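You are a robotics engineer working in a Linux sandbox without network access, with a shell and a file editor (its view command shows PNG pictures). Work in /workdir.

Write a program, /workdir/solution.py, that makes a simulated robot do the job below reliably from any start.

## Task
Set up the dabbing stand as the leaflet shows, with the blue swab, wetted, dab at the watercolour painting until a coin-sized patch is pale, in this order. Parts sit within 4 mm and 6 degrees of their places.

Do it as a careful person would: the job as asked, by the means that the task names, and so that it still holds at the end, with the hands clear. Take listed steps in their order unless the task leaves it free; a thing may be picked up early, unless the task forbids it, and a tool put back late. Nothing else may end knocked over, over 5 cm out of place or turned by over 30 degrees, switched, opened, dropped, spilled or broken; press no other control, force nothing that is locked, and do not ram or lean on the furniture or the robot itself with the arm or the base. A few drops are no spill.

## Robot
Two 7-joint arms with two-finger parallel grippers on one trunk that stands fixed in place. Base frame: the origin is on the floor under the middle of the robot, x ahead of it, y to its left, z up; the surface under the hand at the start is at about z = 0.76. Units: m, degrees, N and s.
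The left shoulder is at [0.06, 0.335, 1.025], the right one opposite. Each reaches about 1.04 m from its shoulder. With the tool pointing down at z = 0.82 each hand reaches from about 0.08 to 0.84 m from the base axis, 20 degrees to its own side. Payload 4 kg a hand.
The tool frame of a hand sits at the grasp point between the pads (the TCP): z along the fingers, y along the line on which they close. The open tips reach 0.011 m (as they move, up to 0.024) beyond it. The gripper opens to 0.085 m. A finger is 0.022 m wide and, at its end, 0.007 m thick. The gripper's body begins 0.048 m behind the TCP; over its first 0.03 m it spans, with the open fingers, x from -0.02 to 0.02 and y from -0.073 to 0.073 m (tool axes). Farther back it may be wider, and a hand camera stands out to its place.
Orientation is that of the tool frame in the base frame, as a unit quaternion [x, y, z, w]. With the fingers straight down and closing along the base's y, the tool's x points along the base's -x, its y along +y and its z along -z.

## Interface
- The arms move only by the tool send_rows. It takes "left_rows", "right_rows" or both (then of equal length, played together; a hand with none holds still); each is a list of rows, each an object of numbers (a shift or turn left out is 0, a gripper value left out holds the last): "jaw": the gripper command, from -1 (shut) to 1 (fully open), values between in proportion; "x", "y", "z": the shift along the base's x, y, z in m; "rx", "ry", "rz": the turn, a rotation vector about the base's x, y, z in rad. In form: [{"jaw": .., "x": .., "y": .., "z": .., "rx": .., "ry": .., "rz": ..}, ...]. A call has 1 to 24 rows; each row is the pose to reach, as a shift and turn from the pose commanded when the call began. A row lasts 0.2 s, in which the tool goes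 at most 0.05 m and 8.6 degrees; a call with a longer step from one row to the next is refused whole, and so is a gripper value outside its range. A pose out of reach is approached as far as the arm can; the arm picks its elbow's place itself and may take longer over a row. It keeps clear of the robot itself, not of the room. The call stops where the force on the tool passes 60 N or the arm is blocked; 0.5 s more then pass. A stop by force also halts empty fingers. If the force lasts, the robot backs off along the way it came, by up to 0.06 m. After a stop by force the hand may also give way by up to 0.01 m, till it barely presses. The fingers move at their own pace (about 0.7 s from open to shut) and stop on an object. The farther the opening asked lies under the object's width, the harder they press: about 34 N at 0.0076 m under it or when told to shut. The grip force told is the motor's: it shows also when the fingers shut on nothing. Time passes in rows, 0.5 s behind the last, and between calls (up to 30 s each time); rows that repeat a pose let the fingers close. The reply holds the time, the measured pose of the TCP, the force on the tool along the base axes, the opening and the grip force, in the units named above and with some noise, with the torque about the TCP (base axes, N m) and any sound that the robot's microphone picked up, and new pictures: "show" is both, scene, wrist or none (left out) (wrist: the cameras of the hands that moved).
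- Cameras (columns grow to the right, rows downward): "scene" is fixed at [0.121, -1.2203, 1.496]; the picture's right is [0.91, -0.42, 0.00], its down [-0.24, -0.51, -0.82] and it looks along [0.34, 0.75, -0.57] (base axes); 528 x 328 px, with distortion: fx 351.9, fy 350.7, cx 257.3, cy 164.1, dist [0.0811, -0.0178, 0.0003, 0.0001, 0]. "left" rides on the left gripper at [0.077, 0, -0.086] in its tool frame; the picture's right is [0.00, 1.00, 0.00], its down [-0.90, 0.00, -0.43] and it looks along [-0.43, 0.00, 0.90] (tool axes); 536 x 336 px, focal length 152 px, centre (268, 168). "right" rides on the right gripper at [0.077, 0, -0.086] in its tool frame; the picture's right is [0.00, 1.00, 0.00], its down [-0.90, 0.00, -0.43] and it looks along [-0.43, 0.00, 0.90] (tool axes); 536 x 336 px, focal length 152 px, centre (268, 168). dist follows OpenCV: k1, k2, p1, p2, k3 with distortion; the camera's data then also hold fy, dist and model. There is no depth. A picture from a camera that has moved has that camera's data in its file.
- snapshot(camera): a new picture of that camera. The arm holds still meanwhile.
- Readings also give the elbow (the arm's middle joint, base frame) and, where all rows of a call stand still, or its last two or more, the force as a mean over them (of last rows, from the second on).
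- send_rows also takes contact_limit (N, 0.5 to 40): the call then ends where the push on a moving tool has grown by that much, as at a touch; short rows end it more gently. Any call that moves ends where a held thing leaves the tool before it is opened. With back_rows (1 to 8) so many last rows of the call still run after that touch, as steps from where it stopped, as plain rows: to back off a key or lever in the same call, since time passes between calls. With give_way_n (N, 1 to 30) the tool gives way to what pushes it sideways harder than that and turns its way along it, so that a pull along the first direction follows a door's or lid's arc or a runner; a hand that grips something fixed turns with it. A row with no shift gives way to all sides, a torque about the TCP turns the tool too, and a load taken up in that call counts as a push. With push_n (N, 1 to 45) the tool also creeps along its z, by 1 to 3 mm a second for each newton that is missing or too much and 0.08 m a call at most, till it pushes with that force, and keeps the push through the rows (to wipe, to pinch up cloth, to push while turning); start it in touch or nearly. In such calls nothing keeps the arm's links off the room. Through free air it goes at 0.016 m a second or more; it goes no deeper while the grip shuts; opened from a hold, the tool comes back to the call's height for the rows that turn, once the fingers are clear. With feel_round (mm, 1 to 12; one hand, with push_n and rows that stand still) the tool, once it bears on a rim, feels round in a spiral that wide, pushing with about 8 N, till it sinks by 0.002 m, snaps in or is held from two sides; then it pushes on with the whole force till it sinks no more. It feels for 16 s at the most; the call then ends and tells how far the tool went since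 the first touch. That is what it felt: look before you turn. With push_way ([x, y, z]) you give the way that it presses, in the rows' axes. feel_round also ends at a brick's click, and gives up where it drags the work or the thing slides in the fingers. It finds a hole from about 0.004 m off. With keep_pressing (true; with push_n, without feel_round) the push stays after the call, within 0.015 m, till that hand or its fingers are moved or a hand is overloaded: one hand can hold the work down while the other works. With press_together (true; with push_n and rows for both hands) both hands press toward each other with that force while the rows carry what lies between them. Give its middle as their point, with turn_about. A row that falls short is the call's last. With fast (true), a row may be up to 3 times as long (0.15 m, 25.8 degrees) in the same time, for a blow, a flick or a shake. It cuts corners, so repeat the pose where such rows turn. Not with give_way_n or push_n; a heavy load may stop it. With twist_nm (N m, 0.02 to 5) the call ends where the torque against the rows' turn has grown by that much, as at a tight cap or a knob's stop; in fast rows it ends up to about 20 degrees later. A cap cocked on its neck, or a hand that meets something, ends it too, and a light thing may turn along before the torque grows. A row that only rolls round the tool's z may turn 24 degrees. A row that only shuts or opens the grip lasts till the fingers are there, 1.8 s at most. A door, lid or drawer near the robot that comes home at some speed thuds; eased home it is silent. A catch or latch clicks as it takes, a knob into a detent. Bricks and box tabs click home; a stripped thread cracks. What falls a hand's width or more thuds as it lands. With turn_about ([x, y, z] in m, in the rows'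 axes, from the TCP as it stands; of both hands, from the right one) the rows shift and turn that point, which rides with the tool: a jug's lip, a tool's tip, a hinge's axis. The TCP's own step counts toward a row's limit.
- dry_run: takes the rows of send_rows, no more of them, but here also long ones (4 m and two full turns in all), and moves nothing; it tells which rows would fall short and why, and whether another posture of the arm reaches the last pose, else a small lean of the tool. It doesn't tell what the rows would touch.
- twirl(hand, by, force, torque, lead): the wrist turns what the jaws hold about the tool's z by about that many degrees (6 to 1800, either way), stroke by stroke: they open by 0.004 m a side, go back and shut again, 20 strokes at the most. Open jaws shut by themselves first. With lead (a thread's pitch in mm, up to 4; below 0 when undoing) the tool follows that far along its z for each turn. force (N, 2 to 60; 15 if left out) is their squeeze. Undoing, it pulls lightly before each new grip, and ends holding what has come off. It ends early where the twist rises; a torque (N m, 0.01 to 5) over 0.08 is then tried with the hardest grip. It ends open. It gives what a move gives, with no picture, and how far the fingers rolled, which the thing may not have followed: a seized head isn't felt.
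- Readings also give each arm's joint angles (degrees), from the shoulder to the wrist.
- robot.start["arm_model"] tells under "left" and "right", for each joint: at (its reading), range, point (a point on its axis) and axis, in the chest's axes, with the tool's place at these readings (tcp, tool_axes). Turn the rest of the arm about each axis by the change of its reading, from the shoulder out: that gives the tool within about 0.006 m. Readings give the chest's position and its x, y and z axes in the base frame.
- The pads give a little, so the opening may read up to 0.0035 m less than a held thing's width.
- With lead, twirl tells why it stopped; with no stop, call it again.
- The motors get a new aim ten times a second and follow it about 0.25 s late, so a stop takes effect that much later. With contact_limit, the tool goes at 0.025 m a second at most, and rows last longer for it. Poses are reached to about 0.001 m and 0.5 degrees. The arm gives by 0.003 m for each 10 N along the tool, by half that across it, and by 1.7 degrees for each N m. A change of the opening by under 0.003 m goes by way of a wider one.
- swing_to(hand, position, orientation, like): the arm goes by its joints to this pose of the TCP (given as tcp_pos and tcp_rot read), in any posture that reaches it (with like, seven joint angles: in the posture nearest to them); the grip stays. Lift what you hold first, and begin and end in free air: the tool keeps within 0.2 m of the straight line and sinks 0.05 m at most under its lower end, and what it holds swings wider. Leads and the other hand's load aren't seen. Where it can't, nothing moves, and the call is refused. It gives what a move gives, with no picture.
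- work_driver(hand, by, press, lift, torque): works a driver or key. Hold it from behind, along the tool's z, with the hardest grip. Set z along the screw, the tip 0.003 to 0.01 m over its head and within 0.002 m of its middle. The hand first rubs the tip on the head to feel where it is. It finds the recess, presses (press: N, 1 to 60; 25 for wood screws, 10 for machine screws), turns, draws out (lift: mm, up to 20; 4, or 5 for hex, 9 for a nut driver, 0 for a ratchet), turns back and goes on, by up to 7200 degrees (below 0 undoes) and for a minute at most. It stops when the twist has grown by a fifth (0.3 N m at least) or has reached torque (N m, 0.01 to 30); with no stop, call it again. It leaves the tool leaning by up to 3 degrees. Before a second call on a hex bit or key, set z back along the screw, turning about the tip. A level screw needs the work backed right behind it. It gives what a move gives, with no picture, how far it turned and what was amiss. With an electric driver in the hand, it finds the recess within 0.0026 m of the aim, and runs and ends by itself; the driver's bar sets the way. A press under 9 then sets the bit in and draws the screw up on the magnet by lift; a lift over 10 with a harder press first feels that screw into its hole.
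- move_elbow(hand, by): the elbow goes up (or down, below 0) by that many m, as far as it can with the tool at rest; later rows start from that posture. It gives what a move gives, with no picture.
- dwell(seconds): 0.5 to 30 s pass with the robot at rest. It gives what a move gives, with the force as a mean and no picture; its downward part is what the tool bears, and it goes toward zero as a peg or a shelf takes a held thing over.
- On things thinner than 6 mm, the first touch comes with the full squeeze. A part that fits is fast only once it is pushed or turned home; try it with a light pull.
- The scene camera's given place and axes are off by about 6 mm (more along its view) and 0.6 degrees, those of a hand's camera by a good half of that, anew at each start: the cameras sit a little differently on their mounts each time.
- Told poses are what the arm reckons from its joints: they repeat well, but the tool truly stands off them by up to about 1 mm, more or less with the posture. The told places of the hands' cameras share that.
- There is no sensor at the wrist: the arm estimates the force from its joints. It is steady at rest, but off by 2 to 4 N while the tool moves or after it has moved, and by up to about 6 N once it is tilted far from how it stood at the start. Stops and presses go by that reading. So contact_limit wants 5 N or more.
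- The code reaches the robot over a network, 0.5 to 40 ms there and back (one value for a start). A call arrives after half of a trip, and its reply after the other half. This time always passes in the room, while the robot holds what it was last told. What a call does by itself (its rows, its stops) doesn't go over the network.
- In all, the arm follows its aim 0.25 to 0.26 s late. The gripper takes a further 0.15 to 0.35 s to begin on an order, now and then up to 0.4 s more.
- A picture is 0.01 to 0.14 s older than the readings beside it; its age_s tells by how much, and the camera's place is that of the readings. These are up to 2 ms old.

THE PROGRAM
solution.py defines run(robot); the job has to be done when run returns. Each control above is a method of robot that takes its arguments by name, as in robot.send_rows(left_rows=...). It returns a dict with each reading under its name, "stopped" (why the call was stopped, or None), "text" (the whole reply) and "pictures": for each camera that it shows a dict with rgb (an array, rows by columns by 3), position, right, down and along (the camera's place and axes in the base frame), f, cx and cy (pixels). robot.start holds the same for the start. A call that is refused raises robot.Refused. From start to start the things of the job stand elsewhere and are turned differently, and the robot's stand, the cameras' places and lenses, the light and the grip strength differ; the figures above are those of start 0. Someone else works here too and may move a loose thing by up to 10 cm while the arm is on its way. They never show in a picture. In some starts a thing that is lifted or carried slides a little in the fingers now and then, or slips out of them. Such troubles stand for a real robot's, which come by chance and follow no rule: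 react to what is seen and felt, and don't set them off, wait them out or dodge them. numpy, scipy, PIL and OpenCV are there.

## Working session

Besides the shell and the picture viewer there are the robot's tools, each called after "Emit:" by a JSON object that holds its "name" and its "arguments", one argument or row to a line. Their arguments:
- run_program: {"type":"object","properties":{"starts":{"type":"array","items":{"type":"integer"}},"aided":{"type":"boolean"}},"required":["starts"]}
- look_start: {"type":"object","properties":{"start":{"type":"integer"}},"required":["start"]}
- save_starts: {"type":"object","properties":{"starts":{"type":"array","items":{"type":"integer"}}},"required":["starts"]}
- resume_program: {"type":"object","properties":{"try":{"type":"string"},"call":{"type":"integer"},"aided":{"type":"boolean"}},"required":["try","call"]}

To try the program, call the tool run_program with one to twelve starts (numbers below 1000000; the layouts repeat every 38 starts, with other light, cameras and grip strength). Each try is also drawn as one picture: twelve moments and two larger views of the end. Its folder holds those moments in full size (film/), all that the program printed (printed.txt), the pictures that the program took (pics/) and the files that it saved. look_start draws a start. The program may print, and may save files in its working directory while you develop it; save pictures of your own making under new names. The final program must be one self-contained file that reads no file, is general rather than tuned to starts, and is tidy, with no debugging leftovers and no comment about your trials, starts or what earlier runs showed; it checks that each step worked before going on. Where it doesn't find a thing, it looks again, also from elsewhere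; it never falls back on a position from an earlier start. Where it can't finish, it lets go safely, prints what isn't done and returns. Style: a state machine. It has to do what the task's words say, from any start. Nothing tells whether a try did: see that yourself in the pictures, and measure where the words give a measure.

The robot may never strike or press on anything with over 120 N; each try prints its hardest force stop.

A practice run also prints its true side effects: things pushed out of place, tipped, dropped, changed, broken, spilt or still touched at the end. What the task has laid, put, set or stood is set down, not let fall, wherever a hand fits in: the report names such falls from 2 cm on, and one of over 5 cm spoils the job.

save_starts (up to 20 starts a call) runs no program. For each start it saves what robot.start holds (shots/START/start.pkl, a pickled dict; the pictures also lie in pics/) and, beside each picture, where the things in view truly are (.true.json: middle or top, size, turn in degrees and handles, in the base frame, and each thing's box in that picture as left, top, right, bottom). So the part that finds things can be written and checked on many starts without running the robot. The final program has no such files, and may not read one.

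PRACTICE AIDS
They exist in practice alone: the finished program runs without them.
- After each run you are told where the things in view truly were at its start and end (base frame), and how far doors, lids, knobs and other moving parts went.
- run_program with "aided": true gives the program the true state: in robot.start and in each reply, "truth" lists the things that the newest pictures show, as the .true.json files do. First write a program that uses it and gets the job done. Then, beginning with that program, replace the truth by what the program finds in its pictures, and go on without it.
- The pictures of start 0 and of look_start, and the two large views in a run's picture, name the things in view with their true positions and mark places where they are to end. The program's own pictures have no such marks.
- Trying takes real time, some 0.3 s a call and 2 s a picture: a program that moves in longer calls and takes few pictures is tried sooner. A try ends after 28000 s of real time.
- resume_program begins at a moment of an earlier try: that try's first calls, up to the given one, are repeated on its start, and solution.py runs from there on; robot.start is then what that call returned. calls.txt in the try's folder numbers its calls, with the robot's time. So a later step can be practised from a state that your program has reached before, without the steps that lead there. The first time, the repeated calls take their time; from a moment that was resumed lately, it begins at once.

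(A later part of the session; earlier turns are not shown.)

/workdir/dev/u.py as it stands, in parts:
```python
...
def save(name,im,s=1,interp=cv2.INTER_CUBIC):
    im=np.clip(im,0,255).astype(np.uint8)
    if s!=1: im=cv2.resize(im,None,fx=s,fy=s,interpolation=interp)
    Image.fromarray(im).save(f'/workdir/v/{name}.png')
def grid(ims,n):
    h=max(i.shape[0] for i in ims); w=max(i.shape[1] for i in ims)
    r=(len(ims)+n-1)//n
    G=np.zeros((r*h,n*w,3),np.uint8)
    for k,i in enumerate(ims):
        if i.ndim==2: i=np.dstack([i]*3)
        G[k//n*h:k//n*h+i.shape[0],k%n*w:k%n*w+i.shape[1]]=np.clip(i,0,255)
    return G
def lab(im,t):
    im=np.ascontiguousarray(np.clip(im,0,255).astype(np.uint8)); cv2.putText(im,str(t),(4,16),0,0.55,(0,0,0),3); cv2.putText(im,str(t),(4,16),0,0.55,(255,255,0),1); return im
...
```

Emit:
{"name": "run_program", "arguments": {
  "starts": [5015,7601,7604,7607,7610,7613,7616,7619,7623,7626,7629,7632]
}}

```text
start 5015: the program ran to its end; ended at 615 s after 303 calls; force stops 0; side effects: none; picture: runs/029_start5015/film.png
truly, at the start (base frame, m): stone dabbing stand middle [0.43, -0.155, 0.772], turned 8.0 degrees; pink blotting block middle [0.355, -0.463, 0.774], turned -9.0 degrees; yellow rinse cup middle [0.408, -0.281, 0.782], turned -99.0 degrees; blue water cup middle [0.512, 0.083, 0.788], turned -83.0 degrees; black swab pot middle [0.435, 0.191, 0.78], turned 59.0 degrees; blue swab middle [0.747, 0.288, 0.803], turned -112.0 degrees; watercolour painting middle [0.729, -0.222, 0.761], its own corners [[0.627, -0.074, 0.76], [0.627, -0.37, 0.76], [0.83, -0.37, 0.76], [0.83, -0.074, 0.76]], 100% lying open; blue cup board middle [0.47, 0.078, 0.765], turned -83.0 degrees; yellow cup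 board middle [0.384, -0.358, 0.765], turned -102.0 degrees; bottom strip of masking tape middle [0.627, -0.156, 0.76], its own corners [[0.615, -0.066, 0.76], [0.615, -0.246, 0.76], [0.639, -0.245, 0.761], [0.638, -0.066, 0.76]], 100% lying open; folded paper towel middle [0.643, -0.338, 0.763], its own corners [[0.567, -0.391, 0.761], [0.638, -0.434, 0.761], [0.636, -0.432, 0.761], [0.566, -0.39, 0.761]], 35% lying open; paint box lid middle [0.75, 0.161, 0.763], turned to 180.0 degrees (shut 0.0, open 180.0); stone swab holder middle [0.747, 0.288, 0.772], turned -112.0 degrees; pencil sketch of a flower middle [0.705, -0.366, 0.76], its own corners [[0.578, -0.236, 0.76], [0.545, -0.448, 0.76], [0.83, -0.497, 0.76], [0.869, -0.279, 0.76]], 100% lying open; round brush no. 6 middle [0.761, 0.07, 0.77], turned -1.0 degrees; painting rag middle [0.647, 0.458, 0.761], its own corners [[0.528, 0.576, 0.761], [0.536, 0.339, 0.761], [0.757, 0.344, 0.761], [0.75, 0.581, 0.761]], 100% lying open
truly, at the end (base frame, m): stone dabbing stand middle [0.428, -0.158, 0.772], turned 9.0 degrees; pink blotting block middle [0.423, -0.132, 0.786], turned 8.0 degrees; yellow rinse cup middle [0.344, -0.171, 0.794], turned -91.0 degrees; blue water cup middle [0.512, -0.144, 0.794], turned -89.0 degrees; black swab pot middle [0.433, -0.186, 0.792], turned 112.0 degrees; watercolour painting middle [0.729, -0.222, 0.761], its own corners [[0.627, -0.074, 0.76], [0.627, -0.37, 0.76], [0.83, -0.37, 0.76], [0.83, -0.074, 0.76]], 100% lying open; dabbing stand leaflet middle [0.582, -0.699, 0.893], turned -95.0 degrees; yellow cup board middle [0.384, -0.358, 0.765], turned -102.0 degrees; painting rag middle [0.647, 0.458, 0.761], its own corners [[0.528, 0.576, 0.761], [0.536,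 0.339, 0.761], [0.757, 0.344, 0.761], [0.75, 0.581, 0.761]], 100% lying open
truly, parts that move: paint box lid turns from 0 (shut) to 180 (open) degrees: 180 at the start, 180 to 180 on the way, 180 at the end
The pink block sits in its recess.
The black pot sits in its recess.
The yellow cup sits in its recess.
The blue cup sits in its recess.
The pale patch is 26 mm wide; 62% of its colour is gone.
The job is done.

start 7601: the program ran to its end; ended at 619 s after 306 calls; force stops 0; side effects: none; picture: runs/029_start7601/film.png
truly, at the start (base frame, m): stone dabbing stand middle [0.357, -0.095, 0.772], turned -5.0 degrees; pink blotting block middle [0.308, -0.247, 0.774], turned -47.0 degrees; yellow rinse cup middle [0.387, -0.401, 0.788], turned -97.0 degrees; blue water cup middle [0.476, 0.11, 0.788], turned -77.0 degrees; black swab pot middle [0.291, 0.029, 0.78], turned 70.0 degrees; watercolour painting middle [0.679, -0.172, 0.761], its own corners [[0.577, -0.024, 0.76], [0.577, -0.32, 0.76], [0.78, -0.32, 0.76], [0.78, -0.024, 0.76]], 100% lying open; blue cup board middle [0.435, 0.101, 0.765], turned -77.0 degrees; paint box lid middle [0.7, 0.211, 0.763], turned to 180.0 degrees (shut 0.0, open 180.0); round brush no. 6 middle [0.711, 0.12, 0.77], turned -1.0 degrees; watercolour paint box middle [0.703, 0.059, 0.767], turned -89.0 degrees; stone swab holder middle [0.692, 0.352, 0.772], turned -96.0 degrees; used cotton swab middle [0.649, -0.061, 0.765], turned -62.0 degrees; yellow cup board middle [0.344, -0.356, 0.765], turned -115.0 degrees; bottom strip of masking tape middle [0.577, -0.106, 0.76], its own corners [[0.565, -0.016, 0.76], [0.565, -0.196, 0.76], [0.589, -0.195, 0.761], [0.588, -0.016, 0.76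]], 100% lying open; folded paper towel middle [0.593, -0.288, 0.763], its own corners [[0.517, -0.341, 0.761], [0.588, -0.383, 0.761], [0.586, -0.382, 0.761], [0.516, -0.34, 0.761]], 35% lying open; right strip of masking tape middle [0.678, -0.176, 0.761], its own corners [[0.578, -0.166, 0.76], [0.578, -0.189, 0.761], [0.778, -0.187, 0.761], [0.779, -0.164, 0.76]], 100% lying open
truly, at the end (base frame, m): stone dabbing stand middle [0.357, -0.095, 0.772], turned -5.0 degrees; pink blotting block middle [0.359, -0.067, 0.786], turned -5.0 degrees; yellow rinse cup middle [0.272, -0.088, 0.794], turned -102.0 degrees; blue water cup middle [0.441, -0.101, 0.794], turned -82.0 degrees; black swab pot middle [0.355, -0.122, 0.792], turned 35.0 degrees; watercolour painting middle [0.679, -0.172, 0.761], its own corners [[0.577, -0.024, 0.76], [0.577, -0.32, 0.76], [0.78, -0.32, 0.76], [0.78, -0.024, 0.76]], 100% lying open; yellow cup board middle [0.344, -0.356, 0.765], turned -115.0 degrees; dabbing stand leaflet middle [0.625, -0.66, 0.893], turned -91.0 degrees; painting rag middle [0.597, 0.508, 0.761], its own corners [[0.479, 0.627, 0.761], [0.486, 0.389, 0.761], [0.707, 0.394, 0.761], [0.7, 0.631, 0.761]], 100% lying open
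truly, parts that move: paint box lid turns from 0 (shut) to 180 (open) degrees: 180 at the start, 180 to 180 on the way, 180 at the end
The pink block sits in its recess.
The black pot sits in its recess.
The yellow cup sits in its recess.
The blue cup sits in its recess.
The pale patch is 27 mm wide; 65% of its colour is gone.
The job is done.

start 7604: the program ran to its end; ended at 628 s after 307 calls; force stops 0; side effects: none; picture: runs/029_start7604/film.png
truly, at the start (base frame, m): stone dabbing stand middle [0.405, -0.059, 0.772], turned -106.0 degrees; pink blotting block middle [0.412, -0.375, 0.774], turned -72.0 degrees; yellow rinse cup middle [0.443, -0.261, 0.788], turned 131.0 degrees; blue water cup middle [0.472, 0.17, 0.788], turned 52.0 degrees; black swab pot middle [0.398, 0.127, 0.786], turned -145.0 degrees; watercolour painting middle [0.729, -0.122, 0.761], its own corners [[0.627, 0.027, 0.76], [0.627, -0.27, 0.76], [0.83, -0.27, 0.76], [0.83, 0.027, 0.76]], 100% lying open; blue cup board middle [0.457, 0.167, 0.765], turned -84.0 degrees; yellow cup board middle [0.43, -0.27, 0.765], turned -90.0 degrees; bottom strip of masking tape middle [0.627, -0.056, 0.76], its own corners [[0.615, 0.035, 0.76], [0.615, -0.146, 0.76], [0.639, -0.145, 0.761], [0.638, 0.035, 0.76]], 100% lying open; folded paper towel middle [0.643, -0.238, 0.763], its own corners [[0.567, -0.291, 0.761], [0.638, -0.333, 0.761], [0.636, -0.332, 0.761], [0.566, -0.29, 0.761]], 35% lying open; used cotton swab middle [0.699, -0.011, 0.765], turned -62.0 degrees; pencil sketch of a flower middle [0.706, -0.266, 0.76], its own corners [[0.578, -0.136, 0.76], [0.545, -0.348, 0.76], [0.83, -0.397, 0.76], [0.869, -0.179, 0.76]], 100% lying open
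truly, at the end (base frame, m): stone dabbing stand middle [0.405, -0.059, 0.772], turned -106.0 degrees; pink blotting block middle [0.432, -0.067, 0.786], turned -106.0 degrees; yellow rinse cup middle [0.429, 0.023, 0.794], turned 130.0 degrees; blue water cup middle [0.382, -0.141, 0.794], turned 36.0 degrees; black swab pot middle [0.379, -0.051, 0.792], turned -158.0 degrees; watercolour painting middle [0.729, -0.122, 0.761], its own corners [[0.627, 0.027, 0.76], [0.627, -0.27, 0.76], [0.83, -0.27, 0.76], [0.83, 0.027, 0.76]], 100% lying open; dabbing stand leaflet middle [0.596, -0.598, 0.893], turned -89.0 degrees; painting rag middle [0.647, 0.558, 0.761], its own corners [[0.528, 0.677, 0.761], [0.536, 0.439, 0.761], [0.757, 0.444, 0.761], [0.75, 0.681, 0.761]], 100% lying open; yellow cup board middle [0.43, -0.27, 0.765], turned -90.0 degrees
truly, parts that move: paint box lid turns from 0 (shut) to 180 (open) degrees: 180 at the start, 180 to 180 on the way, 180 at the end
The pink block sits in its recess.
The black pot sits in its recess.
The yellow cup sits in its recess.
The blue cup sits in its recess.
The pale patch is 26 mm wide; 60% of its colour is gone.
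The job is done.

start 7607: the program ran to its end; ended at 609 s after 301 calls; force stops 0; side effects: none; picture: runs/029_start7607/film.png
truly, at the start (base frame, m): stone dabbing stand middle [0.48, -0.223, 0.772], turned -92.0 degrees; pink blotting block middle [0.346, -0.441, 0.78], turned 39.0 degrees; yellow rinse cup middle [0.352, -0.296, 0.782], turned 32.0 degrees; blue water cup middle [0.448, -0.003, 0.788], turned -35.0 degrees; black swab pot middle [0.349, -0.197, 0.78], turned 51.0 degrees; blue swab middle [0.769, 0.239, 0.803], turned -94.0 degrees; watercolour painting middle [0.729, -0.272, 0.761], its own corners [[0.627, -0.124, 0.76], [0.627, -0.42, 0.76], [0.83, -0.42, 0.76], [0.83, -0.124, 0.76]], 100% lying open; blue cup board middle [0.437, -0.026, 0.765], turned -89.0 degrees; yellow cup board middle [0.401, -0.441, 0.765], turned -103.0 degrees; bottom strip of masking tape middle [0.627, -0.206, 0.76], its own corners [[0.615, -0.116, 0.76], [0.615, -0.296, 0.76], [0.639, -0.295, 0.761], [0.638, -0.116, 0.76]], 100% lying open; folded paper towel middle [0.643, -0.388, 0.763], its own corners [[0.567, -0.441, 0.761], [0.638, -0.484, 0.761], [0.636, -0.482, 0.761], [0.566, -0.44, 0.761]], 35% lying open; used cotton swab middle [0.699, -0.161, 0.765], turned -62.0 degrees; pencil sketch of a flower middle [0.705, -0.416, 0.76], its own corners [[0.578, -0.286, 0.76], [0.545, -0.498, 0.76], [0.83, -0.547, 0.76], [0.869, -0.329, 0.76]], 100% lying open; paint box lid middle [0.75, 0.111, 0.763], turned to 180.0 degrees (shut 0.0, open 180.0); left strip of masking tape middle [0.744, -0.126, 0.761], its own corners [[0.616, -0.114, 0.76], [0.616, -0.139, 0.76], [0.867, -0.136, 0.76], [0.876, -0.113, 0.76]], 100%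 lying open; round brush no. 6 middle [0.761, 0.02, 0.77], turned -1.0 degrees
truly, at the end (base frame, m): stone dabbing stand middle [0.48, -0.223, 0.772], turned -92.0 degrees; pink blotting block middle [0.507, -0.224, 0.786], turned 88.0 degrees; yellow rinse cup middle [0.482, -0.139, 0.794], turned 45.0 degrees; blue water cup middle [0.478, -0.308, 0.794], turned -67.0 degrees; black swab pot middle [0.453, -0.223, 0.792], turned 49.0 degrees; watercolour painting middle [0.729, -0.272, 0.761], its own corners [[0.627, -0.124, 0.76], [0.627, -0.42, 0.76], [0.83, -0.42, 0.76], [0.83, -0.124, 0.76]], 100% lying open; yellow cup board middle [0.401, -0.441, 0.765], turned -103.0 degrees; dabbing stand leaflet middle [0.63, -0.769, 0.893], turned -89.0 degrees; painting rag middle [0.647, 0.408, 0.761], its own corners [[0.528, 0.526, 0.761], [0.536, 0.289, 0.761], [0.757, 0.294, 0.761], [0.75, 0.531, 0.761]], 100% lying open; folded paper towel middle [0.643, -0.388, 0.763], its own corners [[0.567, -0.441, 0.761], [0.638, -0.484, 0.761], [0.636, -0.482, 0.761], [0.566, -0.44, 0.761]], 35% lying open
truly, parts that move: paint box lid turns from 0 (shut) to 180 (open) degrees: 180 at the start, 180 to 180 on the way, 180 at the end
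The pink block sits in its recess.
The black pot sits in its recess.
The yellow cup sits in its recess.
The blue cup sits in its recess.
The pale patch is 26 mm wide; 61% of its colour is gone.
The job is done.

start 7610: the program ran to its end; ended at 989 s after 483 calls; force stops 0; side effects: none; picture: runs/029_start7610/film.png
truly, at the start (base frame, m): stone dabbing stand middle [0.364, -0.107, 0.772], turned -121.0 degrees; pink blotting block middle [0.342, -0.332, 0.78], turned 92.0 degrees; yellow rinse cup middle [0.432, -0.319, 0.788], turned -33.0 degrees; blue water cup middle [0.41, 0.161, 0.788], turned -5.0 degrees; black swab pot middle [0.263, 0.079, 0.78], turned 88.0 degrees; blue swab middle [0.697, 0.352, 0.803], turned -79.0 degrees; watercolour painting middle [0.679, -0.172, 0.761], its own corners [[0.577, -0.024, 0.76], [0.577, -0.32, 0.76], [0.78, -0.32, 0.76], [0.78, -0.024, 0.76]], 100% lying open; folded paper towel middle [0.593, -0.288, 0.763], its own corners [[0.517, -0.341, 0.761], [0.588, -0.383, 0.761], [0.586, -0.382, 0.761], [0.516, -0.34, 0.761]], 35% lying open; yellow cup board middle [0.367, -0.315, 0.765], turned -87.0 degrees; blue cup board middle [0.444, 0.163, 0.765], turned -91.0 degrees; bottom strip of masking tape middle [0.577, -0.106, 0.76], its own corners [[0.565, -0.016, 0.76], [0.565, -0.196, 0.76], [0.589, -0.195, 0.761], [0.588, -0.016, 0.76]], 100% lying open; pencil sketch of a flower middle [0.655, -0.316, 0.76], its own corners [[0.528, -0.186, 0.76], [0.495, -0.398, 0.76], [0.78, -0.447, 0.76], [0.819, -0.229, 0.76]], 100% lying open; paint box lid middle [0.7, 0.211, 0.763], turned to 180.0 degrees (shut 0.0, open 180.0); round brush no. 6 middle [0.711, 0.12, 0.77], turned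 -1.0 degrees; watercolour paint box middle [0.703, 0.059, 0.767], turned -89.0 degrees; faceted jar of clean water middle [0.842, -0.187, 0.81], turned -78.0 degrees
truly, at the end (base frame, m): stone dabbing stand middle [0.364, -0.107, 0.772], turned -121.0 degrees; pink blotting block middle [0.387, -0.121, 0.786], turned 59.0 degrees; yellow rinse cup middle [0.409, -0.034, 0.794], turned 11.0 degrees; blue water cup middle [0.321, -0.18, 0.794], turned -20.0 degrees; black swab pot middle [0.34, -0.092, 0.792], turned 138.0 degrees; blue swab middle [0.651, 0.344, 0.777], turned -98.0 degrees; watercolour painting middle [0.679, -0.172, 0.761], its own corners [[0.577, -0.024, 0.76], [0.577, -0.32, 0.76], [0.78, -0.32, 0.76], [0.78, -0.024, 0.76]], 100% lying open; dabbing stand leaflet middle [0.567, -0.652, 0.893], turned -85.0 degrees; yellow cup board middle [0.367, -0.315, 0.765], turned -87.0 degrees; painting rag middle [0.597, 0.508, 0.761], its own corners [[0.479, 0.627, 0.761], [0.486, 0.389, 0.761], [0.707, 0.394, 0.761], [0.7, 0.631, 0.761]], 100% lying open
truly, parts that move: paint box lid turns from 0 (shut) to 180 (open) degrees: 180 at the start, 180 to 180 on the way, 180 at the end
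The pink block sits in its recess.
The black pot sits in its recess.
seat_part: stopped in row 6 (right hand): the held thing left the tool; the commanded pose is now the measured one
The yellow cup has left the fingers.
The yellow cup sits in its recess.
The blue cup sits in its recess.
The swab has left the fingers.
recover_swab: the swab lies where no hand can take it
recover_swab: the swab lies where no hand can take it
recover_swab: the swab lies where no hand can take it
recover_swab: the swab lies where no hand can take it
recover_swab: the swab lies where no hand can take it
recover_swab: the swab lies where no hand can take it
recover_swab: the swab lies where no hand can take it
recover_swab: the swab lies where no hand can take it
recover_swab: the swab lies where no hand can take it
recover_swab: the swab lies where no hand can take it
Not done: no pale patch of a coin's size has been seen; the swab isn't back in its holder.

start 7613: the program ran to its end; ended at 620 s after 314 calls; force stops 0; side effects: none; picture: runs/029_start7613/film.png
truly, at the start (base frame, m): stone dabbing stand middle [0.487, -0.102, 0.772], turned -90.0 degrees; pink blotting block middle [0.373, -0.2, 0.774], turned -115.0 degrees; yellow rinse cup middle [0.359, -0.087, 0.782], turned -21.0 degrees; blue water cup middle [0.478, 0.142, 0.788], turned -36.0 degrees; black swab pot middle [0.373, 0.058, 0.78], turned 45.0 degrees; watercolour painting middle [0.729, -0.172, 0.761], its own corners [[0.627, -0.024, 0.76], [0.627, -0.32, 0.76], [0.83, -0.32, 0.76], [0.83, -0.024, 0.76]], 100% lying open; blue cup board middle [0.471, 0.141, 0.765], turned -80.0 degrees; yellow cup board middle [0.43, -0.319, 0.765], turned -91.0 degrees; bottom strip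 of masking tape middle [0.627, -0.106, 0.76], its own corners [[0.615, -0.016, 0.76], [0.615, -0.196, 0.76], [0.639, -0.195, 0.761], [0.638, -0.016, 0.76]], 100% lying open; paint box lid middle [0.75, 0.211, 0.763], turned to 180.0 degrees (shut 0.0, open 180.0); folded paper towel middle [0.643, -0.288, 0.763], its own corners [[0.567, -0.341, 0.761], [0.638, -0.384, 0.761], [0.636, -0.382, 0.761], [0.566, -0.34, 0.761]], 35% lying open; round brush no. 6 middle [0.761, 0.12, 0.77], turned -1.0 degrees; stone swab holder middle [0.759, 0.36, 0.772], turned -104.0 degrees; watercolour paint box middle [0.753, 0.059, 0.767], turned -89.0 degrees; painting rag middle [0.647, 0.508, 0.761], its own corners [[0.529, 0.627, 0.761], [0.536, 0.389, 0.761], [0.757, 0.394, 0.761], [0.75, 0.631, 0.761]], 100% lying open; pencil sketch of a flower middle [0.705, -0.316, 0.76], its own corners [[0.578, -0.186, 0.76], [0.545, -0.398, 0.76], [0.83, -0.447, 0.76], [0.869, -0.229, 0.76]], 100% lying open
truly, at the end (base frame, m): stone dabbing stand middle [0.487, -0.106, 0.772], turned -90.0 degrees; pink blotting block middle [0.514, -0.105, 0.786], turned -90.0 degrees; yellow rinse cup middle [0.487, -0.022, 0.794], turned -29.0 degrees; blue water cup middle [0.487, -0.191, 0.794], turned -63.0 degrees; black swab pot middle [0.459, -0.106, 0.792], turned 34.0 degrees; watercolour painting middle [0.729, -0.172, 0.761], its own corners [[0.627, -0.024, 0.76], [0.627, -0.32, 0.76], [0.83, -0.32, 0.76], [0.83, -0.024, 0.76]], 100% lying open; dabbing stand leaflet middle [0.64, -0.658, 0.893], turned -93.0 degrees; yellow cup board middle [0.43, -0.319, 0.765], turned -91.0 degrees; painting rag middle [0.647, 0.508, 0.761], its own corners [[0.529, 0.627, 0.761], [0.536,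 0.389, 0.761], [0.757, 0.394, 0.761], [0.75, 0.631, 0.761]], 100% lying open
truly, parts that move: paint box lid turns from 0 (shut) to 180 (open) degrees: 180 at the start, 180 to 180 on the way, 180 at the end
The pink block sits in its recess.
The black pot sits in its recess.
The yellow cup sits in its recess.
seat_part: stopped in row 6 (right hand): the held thing left the tool; the commanded pose is now the measured one
The blue cup has left the fingers.
The blue cup sits in its recess.
The pale patch is 25 mm wide; 62% of its colour is gone.
The job is done.

start 7616: the program ran to its end; ended at 604 s after 307 calls; force stops 0; side effects: none; picture: runs/029_start7616/film.png
truly, at the start (base frame, m): stone dabbing stand middle [0.433, -0.113, 0.772], turned -78.0 degrees; pink blotting block middle [0.39, -0.451, 0.774], turned -85.0 degrees; yellow rinse cup middle [0.295, -0.195, 0.782], turned -71.0 degrees; blue water cup middle [0.457, 0.121, 0.788], turned -81.0 degrees; black swab pot middle [0.401, 0.078, 0.786], turned 40.0 degrees; watercolour painting middle [0.679, -0.172, 0.761], its own corners [[0.577, -0.024, 0.76], [0.577, -0.32, 0.76], [0.78, -0.32, 0.76], [0.78, -0.024, 0.76]], 100% lying open; blue cup board middle [0.416, 0.114, 0.765], turned -81.0 degrees; paint box lid middle [0.7, 0.211, 0.763], turned to 180.0 degrees (shut 0.0, open 180.0); stone swab holder middle [0.685, 0.336, 0.772], turned -73.0 degrees; round brush no. 6 middle [0.711, 0.12, 0.77], turned -1.0 degrees; yellow cup board middle [0.38, -0.32, 0.765], turned -90.0 degrees; bottom strip of masking tape middle [0.577, -0.106, 0.76], its own corners [[0.565, -0.016, 0.76], [0.565, -0.196, 0.76], [0.589, -0.195, 0.761], [0.588, -0.016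, 0.76]], 100% lying open; watercolour paint box middle [0.703, 0.059, 0.767], turned -89.0 degrees; folded paper towel middle [0.593, -0.288, 0.763], its own corners [[0.517, -0.341, 0.761], [0.588, -0.383, 0.761], [0.586, -0.382, 0.761], [0.516, -0.34, 0.761]], 35% lying open; used cotton swab middle [0.649, -0.061, 0.765], turned -62.0 degrees; painting rag middle [0.597, 0.508, 0.761], its own corners [[0.479, 0.627, 0.761], [0.486, 0.389, 0.761], [0.707, 0.394, 0.761], [0.7, 0.631, 0.761]], 100% lying open
truly, at the end (base frame, m): stone dabbing stand middle [0.433, -0.113, 0.772], turned -78.0 degrees; pink blotting block middle [0.46, -0.107, 0.786], turned -78.0 degrees; yellow rinse cup middle [0.415, -0.03, 0.794], turned -58.0 degrees; blue water cup middle [0.451, -0.195, 0.794], turned -114.0 degrees; black swab pot middle [0.406, -0.119, 0.792], turned 38.0 degrees; watercolour painting middle [0.679, -0.172, 0.761], its own corners [[0.577, -0.024, 0.76], [0.577, -0.32, 0.76], [0.78, -0.32, 0.76], [0.78, -0.024, 0.76]], 100% lying open; dabbing stand leaflet middle [0.582, -0.666, 0.893], turned -87.0 degrees; yellow cup board middle [0.38, -0.32, 0.765], turned -90.0 degrees; painting rag middle [0.597, 0.508, 0.761], its own corners [[0.479, 0.627, 0.761], [0.486, 0.389, 0.761], [0.707, 0.394, 0.761], [0.7, 0.631, 0.761]], 100% lying open
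truly, parts that move: paint box lid turns from 0 (shut) to 180 (open) degrees: 180 at the start, 180 to 180 on the way, 180 at the end
The pink block sits in its recess.
The black pot sits in its recess.
The yellow cup sits in its recess.
The blue cup sits in its recess.
The pale patch is 26 mm wide; 62% of its colour is gone.
The job is done.

start 7619: the program ran to its end; ended at 637 s after 309 calls; force stops 0; side effects: none; picture: runs/029_start7619/film.png
truly, at the start (base frame, m): stone dabbing stand middle [0.428, 0.001, 0.772], turned -81.0 degrees; pink blotting block middle [0.277, -0.041, 0.774], turned 12.0 degrees; yellow rinse cup middle [0.349, -0.236, 0.788], turned -85.0 degrees; blue water cup middle [0.464, 0.219, 0.788], turned 95.0 degrees; black swab pot middle [0.298, 0.079, 0.78], turned -106.0 degrees; blue swab middle [0.706, 0.451, 0.803], turned -86.0 degrees; watercolour painting middle [0.679, -0.072, 0.761], its own corners [[0.577, 0.077, 0.76], [0.577, -0.22, 0.76], [0.78, -0.22, 0.76], [0.78, 0.077, 0.76]], 100% lying open; blue cup board middle [0.437, 0.243, 0.765], turned -88.0 degrees; paint box lid middle [0.7, 0.311, 0.763], turned to 180.0 degrees (shut 0.0, open 180.0); bottom strip of masking tape middle [0.577, -0.006, 0.76], its own corners [[0.565, 0.085, 0.76], [0.565, -0.096, 0.76], [0.589, -0.095, 0.761], [0.588, 0.085, 0.76]], 100% lying open; folded paper towel middle [0.593, -0.188, 0.763], its own corners [[0.517, -0.241, 0.761], [0.588, -0.283, 0.761], [0.586, -0.282, 0.761], [0.516, -0.24, 0.761]], 35% lying open; stone swab holder middle [0.706, 0.451, 0.772], turned -86.0 degrees; yellow cup board middle [0.344, -0.239, 0.765], turned -94.0 degrees; round brush no. 6 middle [0.711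, 0.22, 0.77], turned -1.0 degrees; right strip of masking tape middle [0.678, -0.076, 0.761], its own corners [[0.578, -0.066, 0.76], [0.578, -0.089, 0.761], [0.778, -0.086, 0.761], [0.779, -0.064, 0.76]], 100% lying open; used cotton swab middle [0.649, 0.039, 0.765], turned -62.0 degrees
truly, at the end (base frame, m): stone dabbing stand middle [0.428, 0.001, 0.772], turned -81.0 degrees; pink blotting block middle [0.455, 0.005, 0.786], turned -81.0 degrees; yellow rinse cup middle [0.415, 0.085, 0.794], turned -73.0 degrees; blue water cup middle [0.441, -0.082, 0.794], turned 105.0 degrees; black swab pot middle [0.401, -0.003, 0.792], turned -140.0 degrees; watercolour painting middle [0.679, -0.072, 0.761], its own corners [[0.577, 0.077, 0.76], [0.577, -0.22, 0.76], [0.78, -0.22, 0.76], [0.78, 0.077, 0.76]], 100% lying open; dabbing stand leaflet middle [0.538, -0.556, 0.893], turned -88.0 degrees; painting rag middle [0.597, 0.608, 0.761], its own corners [[0.478, 0.727, 0.761], [0.486, 0.489, 0.761], [0.707, 0.494, 0.761], [0.7, 0.731, 0.761]], 100% lying open; yellow cup board middle [0.344, -0.239, 0.765], turned -94.0 degrees; blue cup board middle [0.437, 0.243, 0.765], turned -88.0 degrees
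truly, parts that move: paint box lid turns from 0 (shut) to 180 (open) degrees: 180 at the start, 180 to 180 on the way, 180 at the end; mister's pump head slides from 0 (shut) to 5 (open) mm: -0 at the start, -0 to -0 on the way, -0 at the end
The pink block sits in its recess.
The black pot sits in its recess.
The yellow cup sits in its recess.
The blue cup sits in its recess.
The pale patch is 26 mm wide; 60% of its colour is gone.
The job is done.

start 7623: the program ran to its end; ended at 617 s after 309 calls; force stops 0; side effects: none; picture: runs/029_start7623/film.png
truly, at the start (base frame, m): stone dabbing stand middle [0.425, -0.048, 0.772], turned -94.0 degrees; pink blotting block middle [0.286, -0.089, 0.774], turned -22.0 degrees; yellow rinse cup middle [0.307, -0.171, 0.782], turned 111.0 degrees; blue water cup middle [0.401, 0.175, 0.788], turned -39.0 degrees; black swab pot middle [0.272, 0.022, 0.78], turned -144.0 degrees; watercolour painting middle [0.679, -0.122, 0.761], its own corners [[0.577, 0.027, 0.76], [0.577, -0.27, 0.76], [0.78, -0.27, 0.76], [0.78, 0.027, 0.76]], 100% lying open; blue cup board middle [0.441, 0.178, 0.765], turned -99.0 degrees; bottom strip of masking tape middle [0.577, -0.056, 0.76], its own corners [[0.565, 0.035, 0.76], [0.565, -0.146, 0.76], [0.589, -0.145, 0.761], [0.588, 0.035, 0.76]], 100% lying open; yellow cup board middle [0.392, -0.304, 0.765], turned -92.0 degrees; used cotton swab middle [0.649, -0.011, 0.765], turned -62.0 degrees; folded paper towel middle [0.593, -0.238, 0.763], its own corners [[0.517, -0.291, 0.761], [0.588, -0.333, 0.761], [0.586, -0.332, 0.761], [0.516, -0.29, 0.761]], 35% lying open; right strip of masking tape middle [0.678, -0.126, 0.761], its own corners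 [[0.578, -0.116, 0.76], [0.578, -0.139, 0.761], [0.778, -0.136, 0.761], [0.779, -0.114, 0.76]], 100% lying open; left strip of masking tape middle [0.694, 0.024, 0.761], its own corners [[0.566, 0.036, 0.76], [0.566, 0.011, 0.76], [0.817, 0.014, 0.76], [0.826, 0.037, 0.76]], 100% lying open
truly, at the end (base frame, m): stone dabbing stand middle [0.425, -0.048, 0.772], turned -94.0 degrees; pink blotting block middle [0.452, -0.05, 0.786], turned -94.0 degrees; yellow rinse cup middle [0.431, 0.037, 0.794], turned 93.0 degrees; blue water cup middle [0.419, -0.133, 0.794], turned -43.0 degrees; black swab pot middle [0.397, -0.046, 0.792], turned -103.0 degrees; watercolour painting middle [0.679, -0.122, 0.761], its own corners [[0.577, 0.027, 0.76], [0.577, -0.27, 0.76], [0.78, -0.27, 0.76], [0.78, 0.027, 0.76]], 100% lying open; dabbing stand leaflet middle [0.551, -0.607, 0.893], turned -91.0 degrees; painting rag middle [0.597, 0.558, 0.761], its own corners [[0.478, 0.677, 0.761], [0.486, 0.439, 0.761], [0.707, 0.444, 0.761], [0.7, 0.681, 0.761]], 100% lying open; yellow cup board middle [0.392, -0.304, 0.765], turned -92.0 degrees
truly, parts that move: paint box lid turns from 0 (shut) to 180 (open) degrees: 180 at the start, 180 to 180 on the way, 180 at the end
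The pink block sits in its recess.
The black pot sits in its recess.
The yellow cup sits in its recess.
seat_part: the left hand fell short
The blue cup sits in its recess.
The pale patch is 27 mm wide; 64% of its colour is gone.
The job is done.

start 7626: the program ran to its end; ended at 627 s after 302 calls; force stops 0; side effects: none; picture: runs/029_start7626/film.png
truly, at the start (base frame, m): stone dabbing stand middle [0.355, 0.006, 0.772], turned 120.0 degrees; pink blotting block middle [0.319, -0.229, 0.78], turned 88.0 degrees; yellow rinse cup middle [0.42, -0.223, 0.788], turned -98.0 degrees; blue water cup middle [0.43, 0.224, 0.788], turned -155.0 degrees; black swab pot middle [0.447, 0.387, 0.78], turned -55.0 degrees; watercolour painting middle [0.679, -0.072, 0.761], its own corners [[0.577, 0.076, 0.76], [0.577, -0.22, 0.76], [0.78, -0.22, 0.76], [0.78, 0.076, 0.76]], 100% lying open; blue cup board middle [0.435, 0.246, 0.765], turned -96.0 degrees; bottom strip of masking tape middle [0.577, -0.006, 0.76], its own corners [[0.565, 0.084, 0.76], [0.565, -0.096, 0.76], [0.589, -0.095, 0.761], [0.588, 0.084, 0.76]], 100% lying open; yellow cup board middle [0.379, -0.217, 0.765], turned -98.0 degrees; folded paper towel middle [0.593, -0.188, 0.763], its own corners [[0.517, -0.241, 0.761], [0.588, -0.283, 0.761], [0.586, -0.282, 0.761], [0.516, -0.24, 0.761]], 35% lying open; paint box lid middle [0.7, 0.311, 0.763], turned to 180.0 degrees (shut 0.0, open 180.0); round brush no. 6 middle [0.711, 0.22, 0.77], turned -1.0 degrees; stone swab holder middle [0.696, 0.437, 0.772], turned -88.0 degrees; watercolour paint box middle [0.703, 0.159, 0.767], turned -89.0 degrees; pencil sketch of a flower middle [0.655, -0.216, 0.76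], its own corners [[0.528, -0.086, 0.76], [0.495, -0.298, 0.76], [0.78, -0.347, 0.76], [0.819, -0.129, 0.76]], 100% lying open
truly, at the end (base frame, m): stone dabbing stand middle [0.355, 0.006, 0.772], turned 120.0 degrees; pink blotting block middle [0.332, -0.008, 0.786], turned 120.0 degrees; yellow rinse cup middle [0.397, -0.069, 0.794], turned -83.0 degrees; blue water cup middle [0.313, 0.08, 0.794], turned 160.0 degrees; black swab pot middle [0.38, 0.019, 0.792], turned -101.0 degrees; watercolour painting middle [0.679, -0.072, 0.761], its own corners [[0.577, 0.076, 0.76], [0.577, -0.22, 0.76], [0.78, -0.22, 0.76], [0.78, 0.076, 0.76]], 100% lying open; dabbing stand leaflet middle [0.543, -0.56, 0.893], turned -94.0 degrees; painting rag middle [0.597, 0.608, 0.761], its own corners [[0.479, 0.727, 0.761], [0.486, 0.489, 0.761], [0.707, 0.494, 0.761], [0.7, 0.731, 0.761]], 100% lying open; blue cup board middle [0.435, 0.246, 0.765], turned -96.0 degrees; yellow cup board middle [0.379, -0.217, 0.765], turned -98.0 degrees
truly, parts that move: paint box lid turns from 0 (shut) to 180 (open) degrees: 180 at the start, 180 to 180 on the way, 180 at the end
The pink block sits in its recess.
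The black pot sits in its recess.
The yellow cup sits in its recess.
The blue cup sits in its recess.
The pale patch is 26 mm wide; 60% of its colour is gone.
The job is done.

start 7629: the program ran to its end; ended at 649 s after 309 calls; force stops 0; side effects: none; picture: runs/029_start7629/film.png
truly, at the start (base frame, m): stone dabbing stand middle [0.374, -0.019, 0.772], turned 3.0 degrees; pink blotting block middle [0.329, -0.211, 0.774], turned -35.0 degrees; yellow rinse cup middle [0.362, -0.13, 0.782], turned 164.0 degrees; blue water cup middle [0.46, 0.124, 0.788], turned 151.0 degrees; black swab pot middle [0.405, 0.263, 0.78], turned -159.0 degrees; blue swab middle [0.724, 0.342, 0.803], turned -97.0 degrees; watercolour painting middle [0.679, -0.172, 0.761], its own corners [[0.577, -0.024, 0.76], [0.577, -0.32, 0.76], [0.78, -0.32, 0.76], [0.78, -0.024, 0.76]], 100% lying open; bottom strip of masking tape middle [0.577, -0.106, 0.76], its own corners [[0.565, -0.016, 0.76], [0.565, -0.196, 0.76], [0.589, -0.195, 0.761], [0.588, -0.016, 0.76]], 100% lying open; used cotton swab middle [0.649, -0.061, 0.765], turned -62.0 degrees; right strip of masking tape middle [0.678, -0.176, 0.761], its own corners [[0.578, -0.166, 0.76], [0.578, -0.189, 0.761], [0.778, -0.187, 0.761], [0.779, -0.164, 0.76]], 100% lying open; folded paper towel middle [0.593, -0.288, 0.763], its own corners [[0.517, -0.341, 0.761], [0.588, -0.383, 0.761], [0.586, -0.382, 0.761], [0.516, -0.34, 0.761]], 35% lying open; left strip of masking tape middle [0.694, -0.026, 0.761], its own corners [[0.566, -0.014, 0.76], [0.566, -0.039, 0.76], [0.817, -0.036, 0.76], [0.826, -0.013, 0.76]], 100% lying open; blue cup board middle [0.43, 0.12, 0.765], turned -90.0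 degrees; yellow cup board middle [0.395, -0.317, 0.765], turned -90.0 degrees; pencil sketch of a flower middle [0.655, -0.316, 0.76], its own corners [[0.528, -0.186, 0.76], [0.495, -0.398, 0.76], [0.78, -0.447, 0.76], [0.819, -0.229, 0.76]], 100% lying open; top strip of masking tape middle [0.78, -0.098, 0.76], its own corners [[0.768, -0.013, 0.76], [0.769, -0.18, 0.761], [0.791, -0.188, 0.76], [0.793, -0.012, 0.76]], 100% lying open
truly, at the end (base frame, m): stone dabbing stand middle [0.374, -0.019, 0.772], turned 3.0 degrees; pink blotting block middle [0.373, 0.008, 0.786], turned 3.0 degrees; yellow rinse cup middle [0.288, -0.023, 0.794], turned 152.0 degrees; blue water cup middle [0.459, -0.015, 0.794], turned 153.0 degrees; black swab pot middle [0.375, -0.047, 0.792], turned -126.0 degrees; blue swab middle [0.724, 0.341, 0.803], turned -109.0 degrees; watercolour painting middle [0.679, -0.172, 0.761], its own corners [[0.577, -0.024, 0.76], [0.577, -0.32, 0.76], [0.78, -0.32, 0.76], [0.78, -0.024, 0.76]], 100% lying open; dabbing stand leaflet middle [0.574, -0.654, 0.893], turned -86.0 degrees; yellow cup board middle [0.395, -0.317, 0.765], turned -90.0 degrees; painting rag middle [0.597, 0.508, 0.761], its own corners [[0.479, 0.627, 0.761], [0.486, 0.389, 0.761], [0.707, 0.394, 0.761], [0.7, 0.631, 0.761]], 100% lying open
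truly, parts that move: paint box lid turns from 0 (shut) to 180 (open) degrees: 180 at the start, 180 to 180 on the way, 180 at the end
The pink block sits in its recess.
The black pot sits in its recess.
The yellow cup sits in its recess.
The blue cup sits in its recess.
The pale patch is 27 mm wide; 63% of its colour is gone.
The job is done.

start 7632: the program ran to its end; ended at 647 s after 324 calls; force stops 0; side effects: none; picture: runs/029_start7632/film.png
truly, at the start (base frame, m): stone dabbing stand middle [0.411, -0.096, 0.772], turned 120.0 degrees; pink blotting block middle [0.294, -0.341, 0.774], turned -1.0 degrees; yellow rinse cup middle [0.398, -0.418, 0.782], turned -116.0 degrees; blue water cup middle [0.443, 0.159, 0.788], turned -14.0 degrees; black swab pot middle [0.413, 0.271, 0.78], turned 19.0 degrees; watercolour painting middle [0.729, -0.172, 0.761], its own corners [[0.627, -0.023, 0.76], [0.627, -0.32, 0.76], [0.83, -0.32, 0.76], [0.83, -0.023, 0.76]], 100% lying open; blue cup board middle [0.473, 0.159, 0.765], turned -117.0 degrees; yellow cup board middle [0.438, -0.314, 0.765], turned -87.0 degrees; paint box lid middle [0.75, 0.211, 0.763], turned to 180.0 degrees (shut 0.0, open 180.0); stone swab holder middle [0.754, 0.331, 0.772], turned -79.0 degrees; bottom strip of masking tape middle [0.627, -0.106, 0.76], its own corners [[0.615, -0.015, 0.76], [0.615, -0.196, 0.76], [0.639, -0.195, 0.761], [0.638, -0.015, 0.76]], 100% lying open; round brush no. 6 middle [0.761, 0.12, 0.77], turned -1.0 degrees; painting rag middle [0.647, 0.508, 0.761], its own corners [[0.528, 0.627, 0.761], [0.536, 0.389, 0.761], [0.757, 0.394, 0.761], [0.75, 0.631, 0.761]], 100% lying open; watercolour paint box middle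 [0.753, 0.059, 0.767], turned -89.0 degrees; folded paper towel middle [0.643, -0.288, 0.763], its own corners [[0.567, -0.341, 0.761], [0.638, -0.383, 0.761], [0.636, -0.382, 0.761], [0.566, -0.34, 0.761]], 35% lying open
truly, at the end (base frame, m): stone dabbing stand middle [0.411, -0.096, 0.772], turned 120.0 degrees; pink blotting block middle [0.388, -0.109, 0.786], turned -60.0 degrees; yellow rinse cup middle [0.454, -0.169, 0.794], turned -86.0 degrees; blue water cup middle [0.369, -0.022, 0.794], turned -29.0 degrees; black swab pot middle [0.435, -0.082, 0.792], turned 4.0 degrees; watercolour painting middle [0.729, -0.172, 0.761], its own corners [[0.627, -0.023, 0.76], [0.627, -0.32, 0.76], [0.83, -0.32, 0.76], [0.83, -0.023, 0.76]], 100% lying open; dabbing stand leaflet middle [0.605, -0.668, 0.893], turned -89.0 degrees; yellow cup board middle [0.438, -0.314, 0.765], turned -87.0 degrees; painting rag middle [0.647, 0.508, 0.761], its own corners [[0.528, 0.627, 0.761], [0.536, 0.389, 0.761], [0.757, 0.394, 0.761], [0.75, 0.631, 0.761]], 100% lying open
truly, parts that move: paint box lid turns from 0 (shut) to 180 (open) degrees: 180 at the start, 180 to 180 on the way, 180 at the end
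The pink block sits in its recess.
The black pot sits in its recess.
The yellow cup sits in its recess.
The blue cup sits in its recess.
The pale patch is 25 mm wide; 58% of its colour is gone.
The job is done.
```

```bash
cd /workdir/runs/029_start7610; ls | head; ls pics/*.png | wc -l; grep -n "" calls.txt | sed -n '120,175p' | cut -c1-130; ls pics/*.png | sed -n '38,60p' | xargs -n1 basename | tr '\n' ' '
```

```text
calls.txt
film
film.png
pics
printed.txt
solution.py
141
120:120 233.1 s send_rows
121:121 234.4 s send_rows
122:122 238.0 s send_rows
123:123 241.2 s send_rows
124:124 242.0 s swing_to
125:125 243.9 s send_rows
126:126 246.4 s send_rows
127:127 247.1 s swing_to
128:128 250.7 s send_rows
129:129 255.0 s send_rows
130:130 257.1 s send_rows
131:131 259.7 s send_rows
132:132 261.4 s send_rows
133:133 263.1 s send_rows
134:134 263.8 s send_rows
135:135 265.2 s send_rows
136:136 266.5 s send_rows
137:137 269.0 s send_rows
138:138 270.1 s swing_to
139:139 273.6 s send_rows
140:140 278.0 s send_rows
141:141 279.3 s send_rows
142:142 280.7 s send_rows
143:143 283.1 s send_rows
144:144 284.1 s swing_to
145:145 287.6 s send_rows
146:146 292.0 s send_rows
147:147 294.7 s send_rows
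148:148 297.2 s send_rows
149:149 299.0 s send_rows
150:150 300.7 s send_rows
151:151 301.4 s send_rows
152:152 301.4 s dry_run
153:153 306.2 s send_rows
154:154 308.7 s send_rows
155:155 308.8 s dry_run
156:156 312.1 s send_rows
157:157 313.4 s send_rows
158:158 315.8 s send_rows
159:159 316.7 s send_rows
160:160 317.6 s send_rows
161:161 318.6 s send_rows
162:162 319.5 s send_rows
163:163 320.4 s send_rows
164:164 321.4 s send_rows
165:165 322.3 s send_rows
166:166 323.2 s send_rows
167:167 324.1 s send_rows
168:168 325.1 s send_rows
169:169 326.0 s send_rows
170:170 326.9 s send_rows
171:171 327.9 s send_rows
172:172 328.8 s send_rows
173:173 329.7 s send_rows
174:174 330.7 s send_rows
175:175 331.6 s send_rows
109_right.png 111_right.png 115_right.png 122_left.png 124_left.png 127_left.png 128_left.png 130_left.png 133_left.png 136_left.png 142_left.png 147_right.png 148_right.png 149_right.png 156_left.png 159_left.png 161_left.png 172_left.png 173_left.png 179_left.png 180_left.png 188_left.png 191_left.png 
```

View /workdir/runs/029_start7610/film.png

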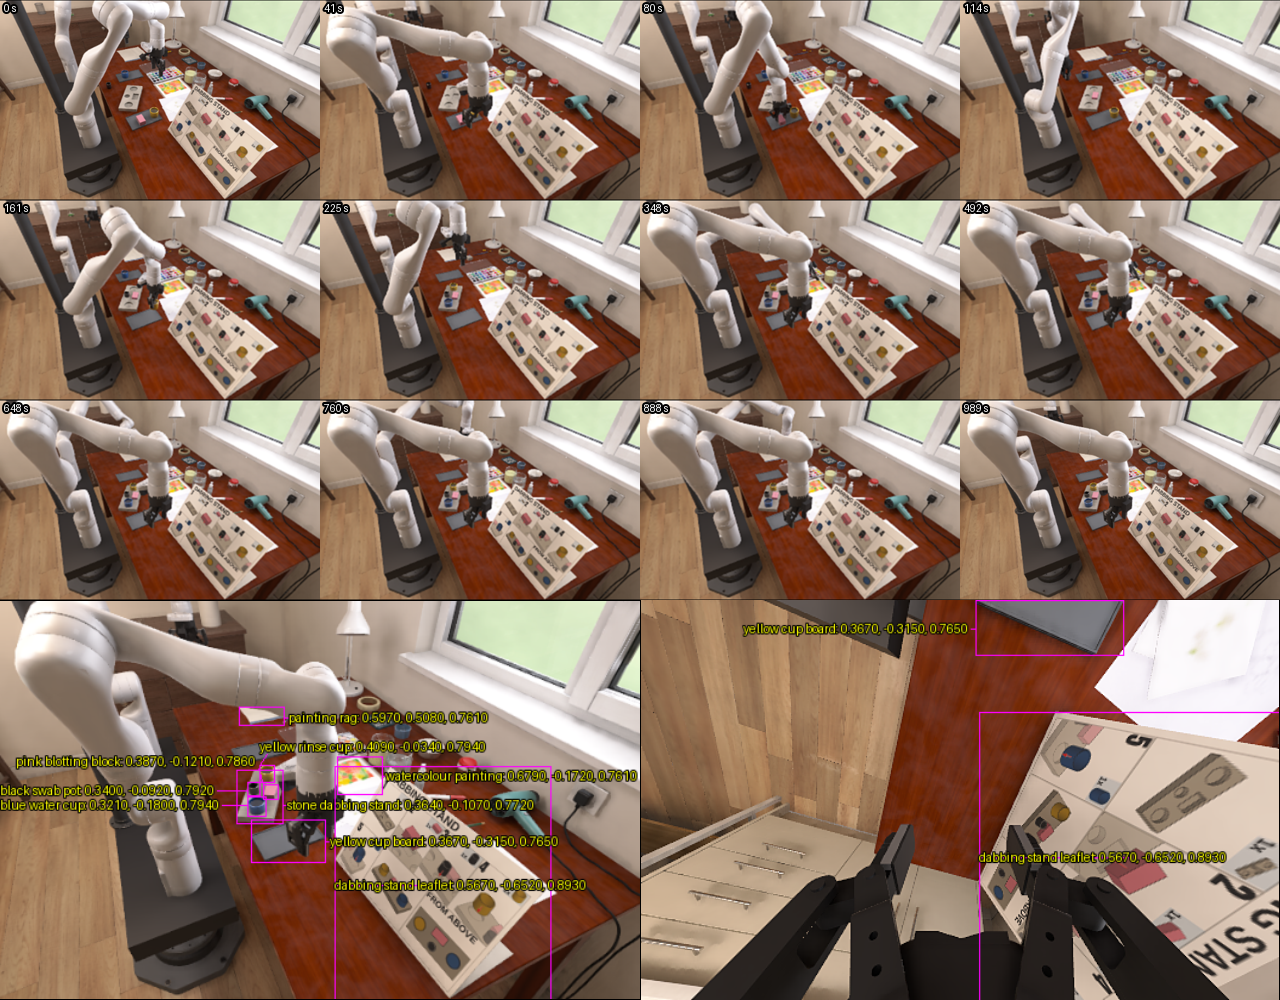

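```bash
cd /workdir/runs/029_start7610; ls pics/*.png | sed -n '60,141p' | xargs -n1 basename | sed 's/_left.png//' | tr '\n' ' '; grep -n "dry_run" calls.txt | cut -d: -f1 | tr '\n' ' '; cat pics/$(ls pics | grep json | tail -1); cd /workdir/dev; python3 - <<'E'
from u import *
import glob
fs=sorted(glob.glob('/workdir/runs/029_start7610/pics/*.png'))
print(len(fs))
sel=fs[-92:][:0]
import re
idx=[i for i,f in enumerate(fs)]
ims=[lab(cv2.cvtColor(cv2.imread(f),cv2.COLOR_BGR2RGB)[20:260,130:410],f.split('/')[-1][:3]) for f in fs[70:86]]
save('a',grid(ims,4))
E
```

```text
191 224 227 230 251 254 258 278 281 284 304 307 310 330 334 337 355 358 361 380 386 391 394 395 400 402 403 404 409 410 415 416 417 419 424 425 430 431 432 433 439 440 445 446 447 448 453 455 460 461 462 463 468 469 475 476 477 478 483 484 489 490 491 492 498 499 504 505 506 507 512 513 519 520 521 522 527 528 533 534 535 536 33 50 67 79 97 152 155 185 188 191 210 213 216 235 238 241 259 262 265 284 287 290 307 310 313 331 {"position": [0.6396, 0.2367, 0.9263], "right": [-0.9973, 0.0738, -0.0], "down": [0.0468, 0.6329, 0.7729], "along": [0.057, 0.7708, -0.6346], "f": 151.5, "cx": 268.0, "cy": 168.0, "age_s": 0.049}141
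```

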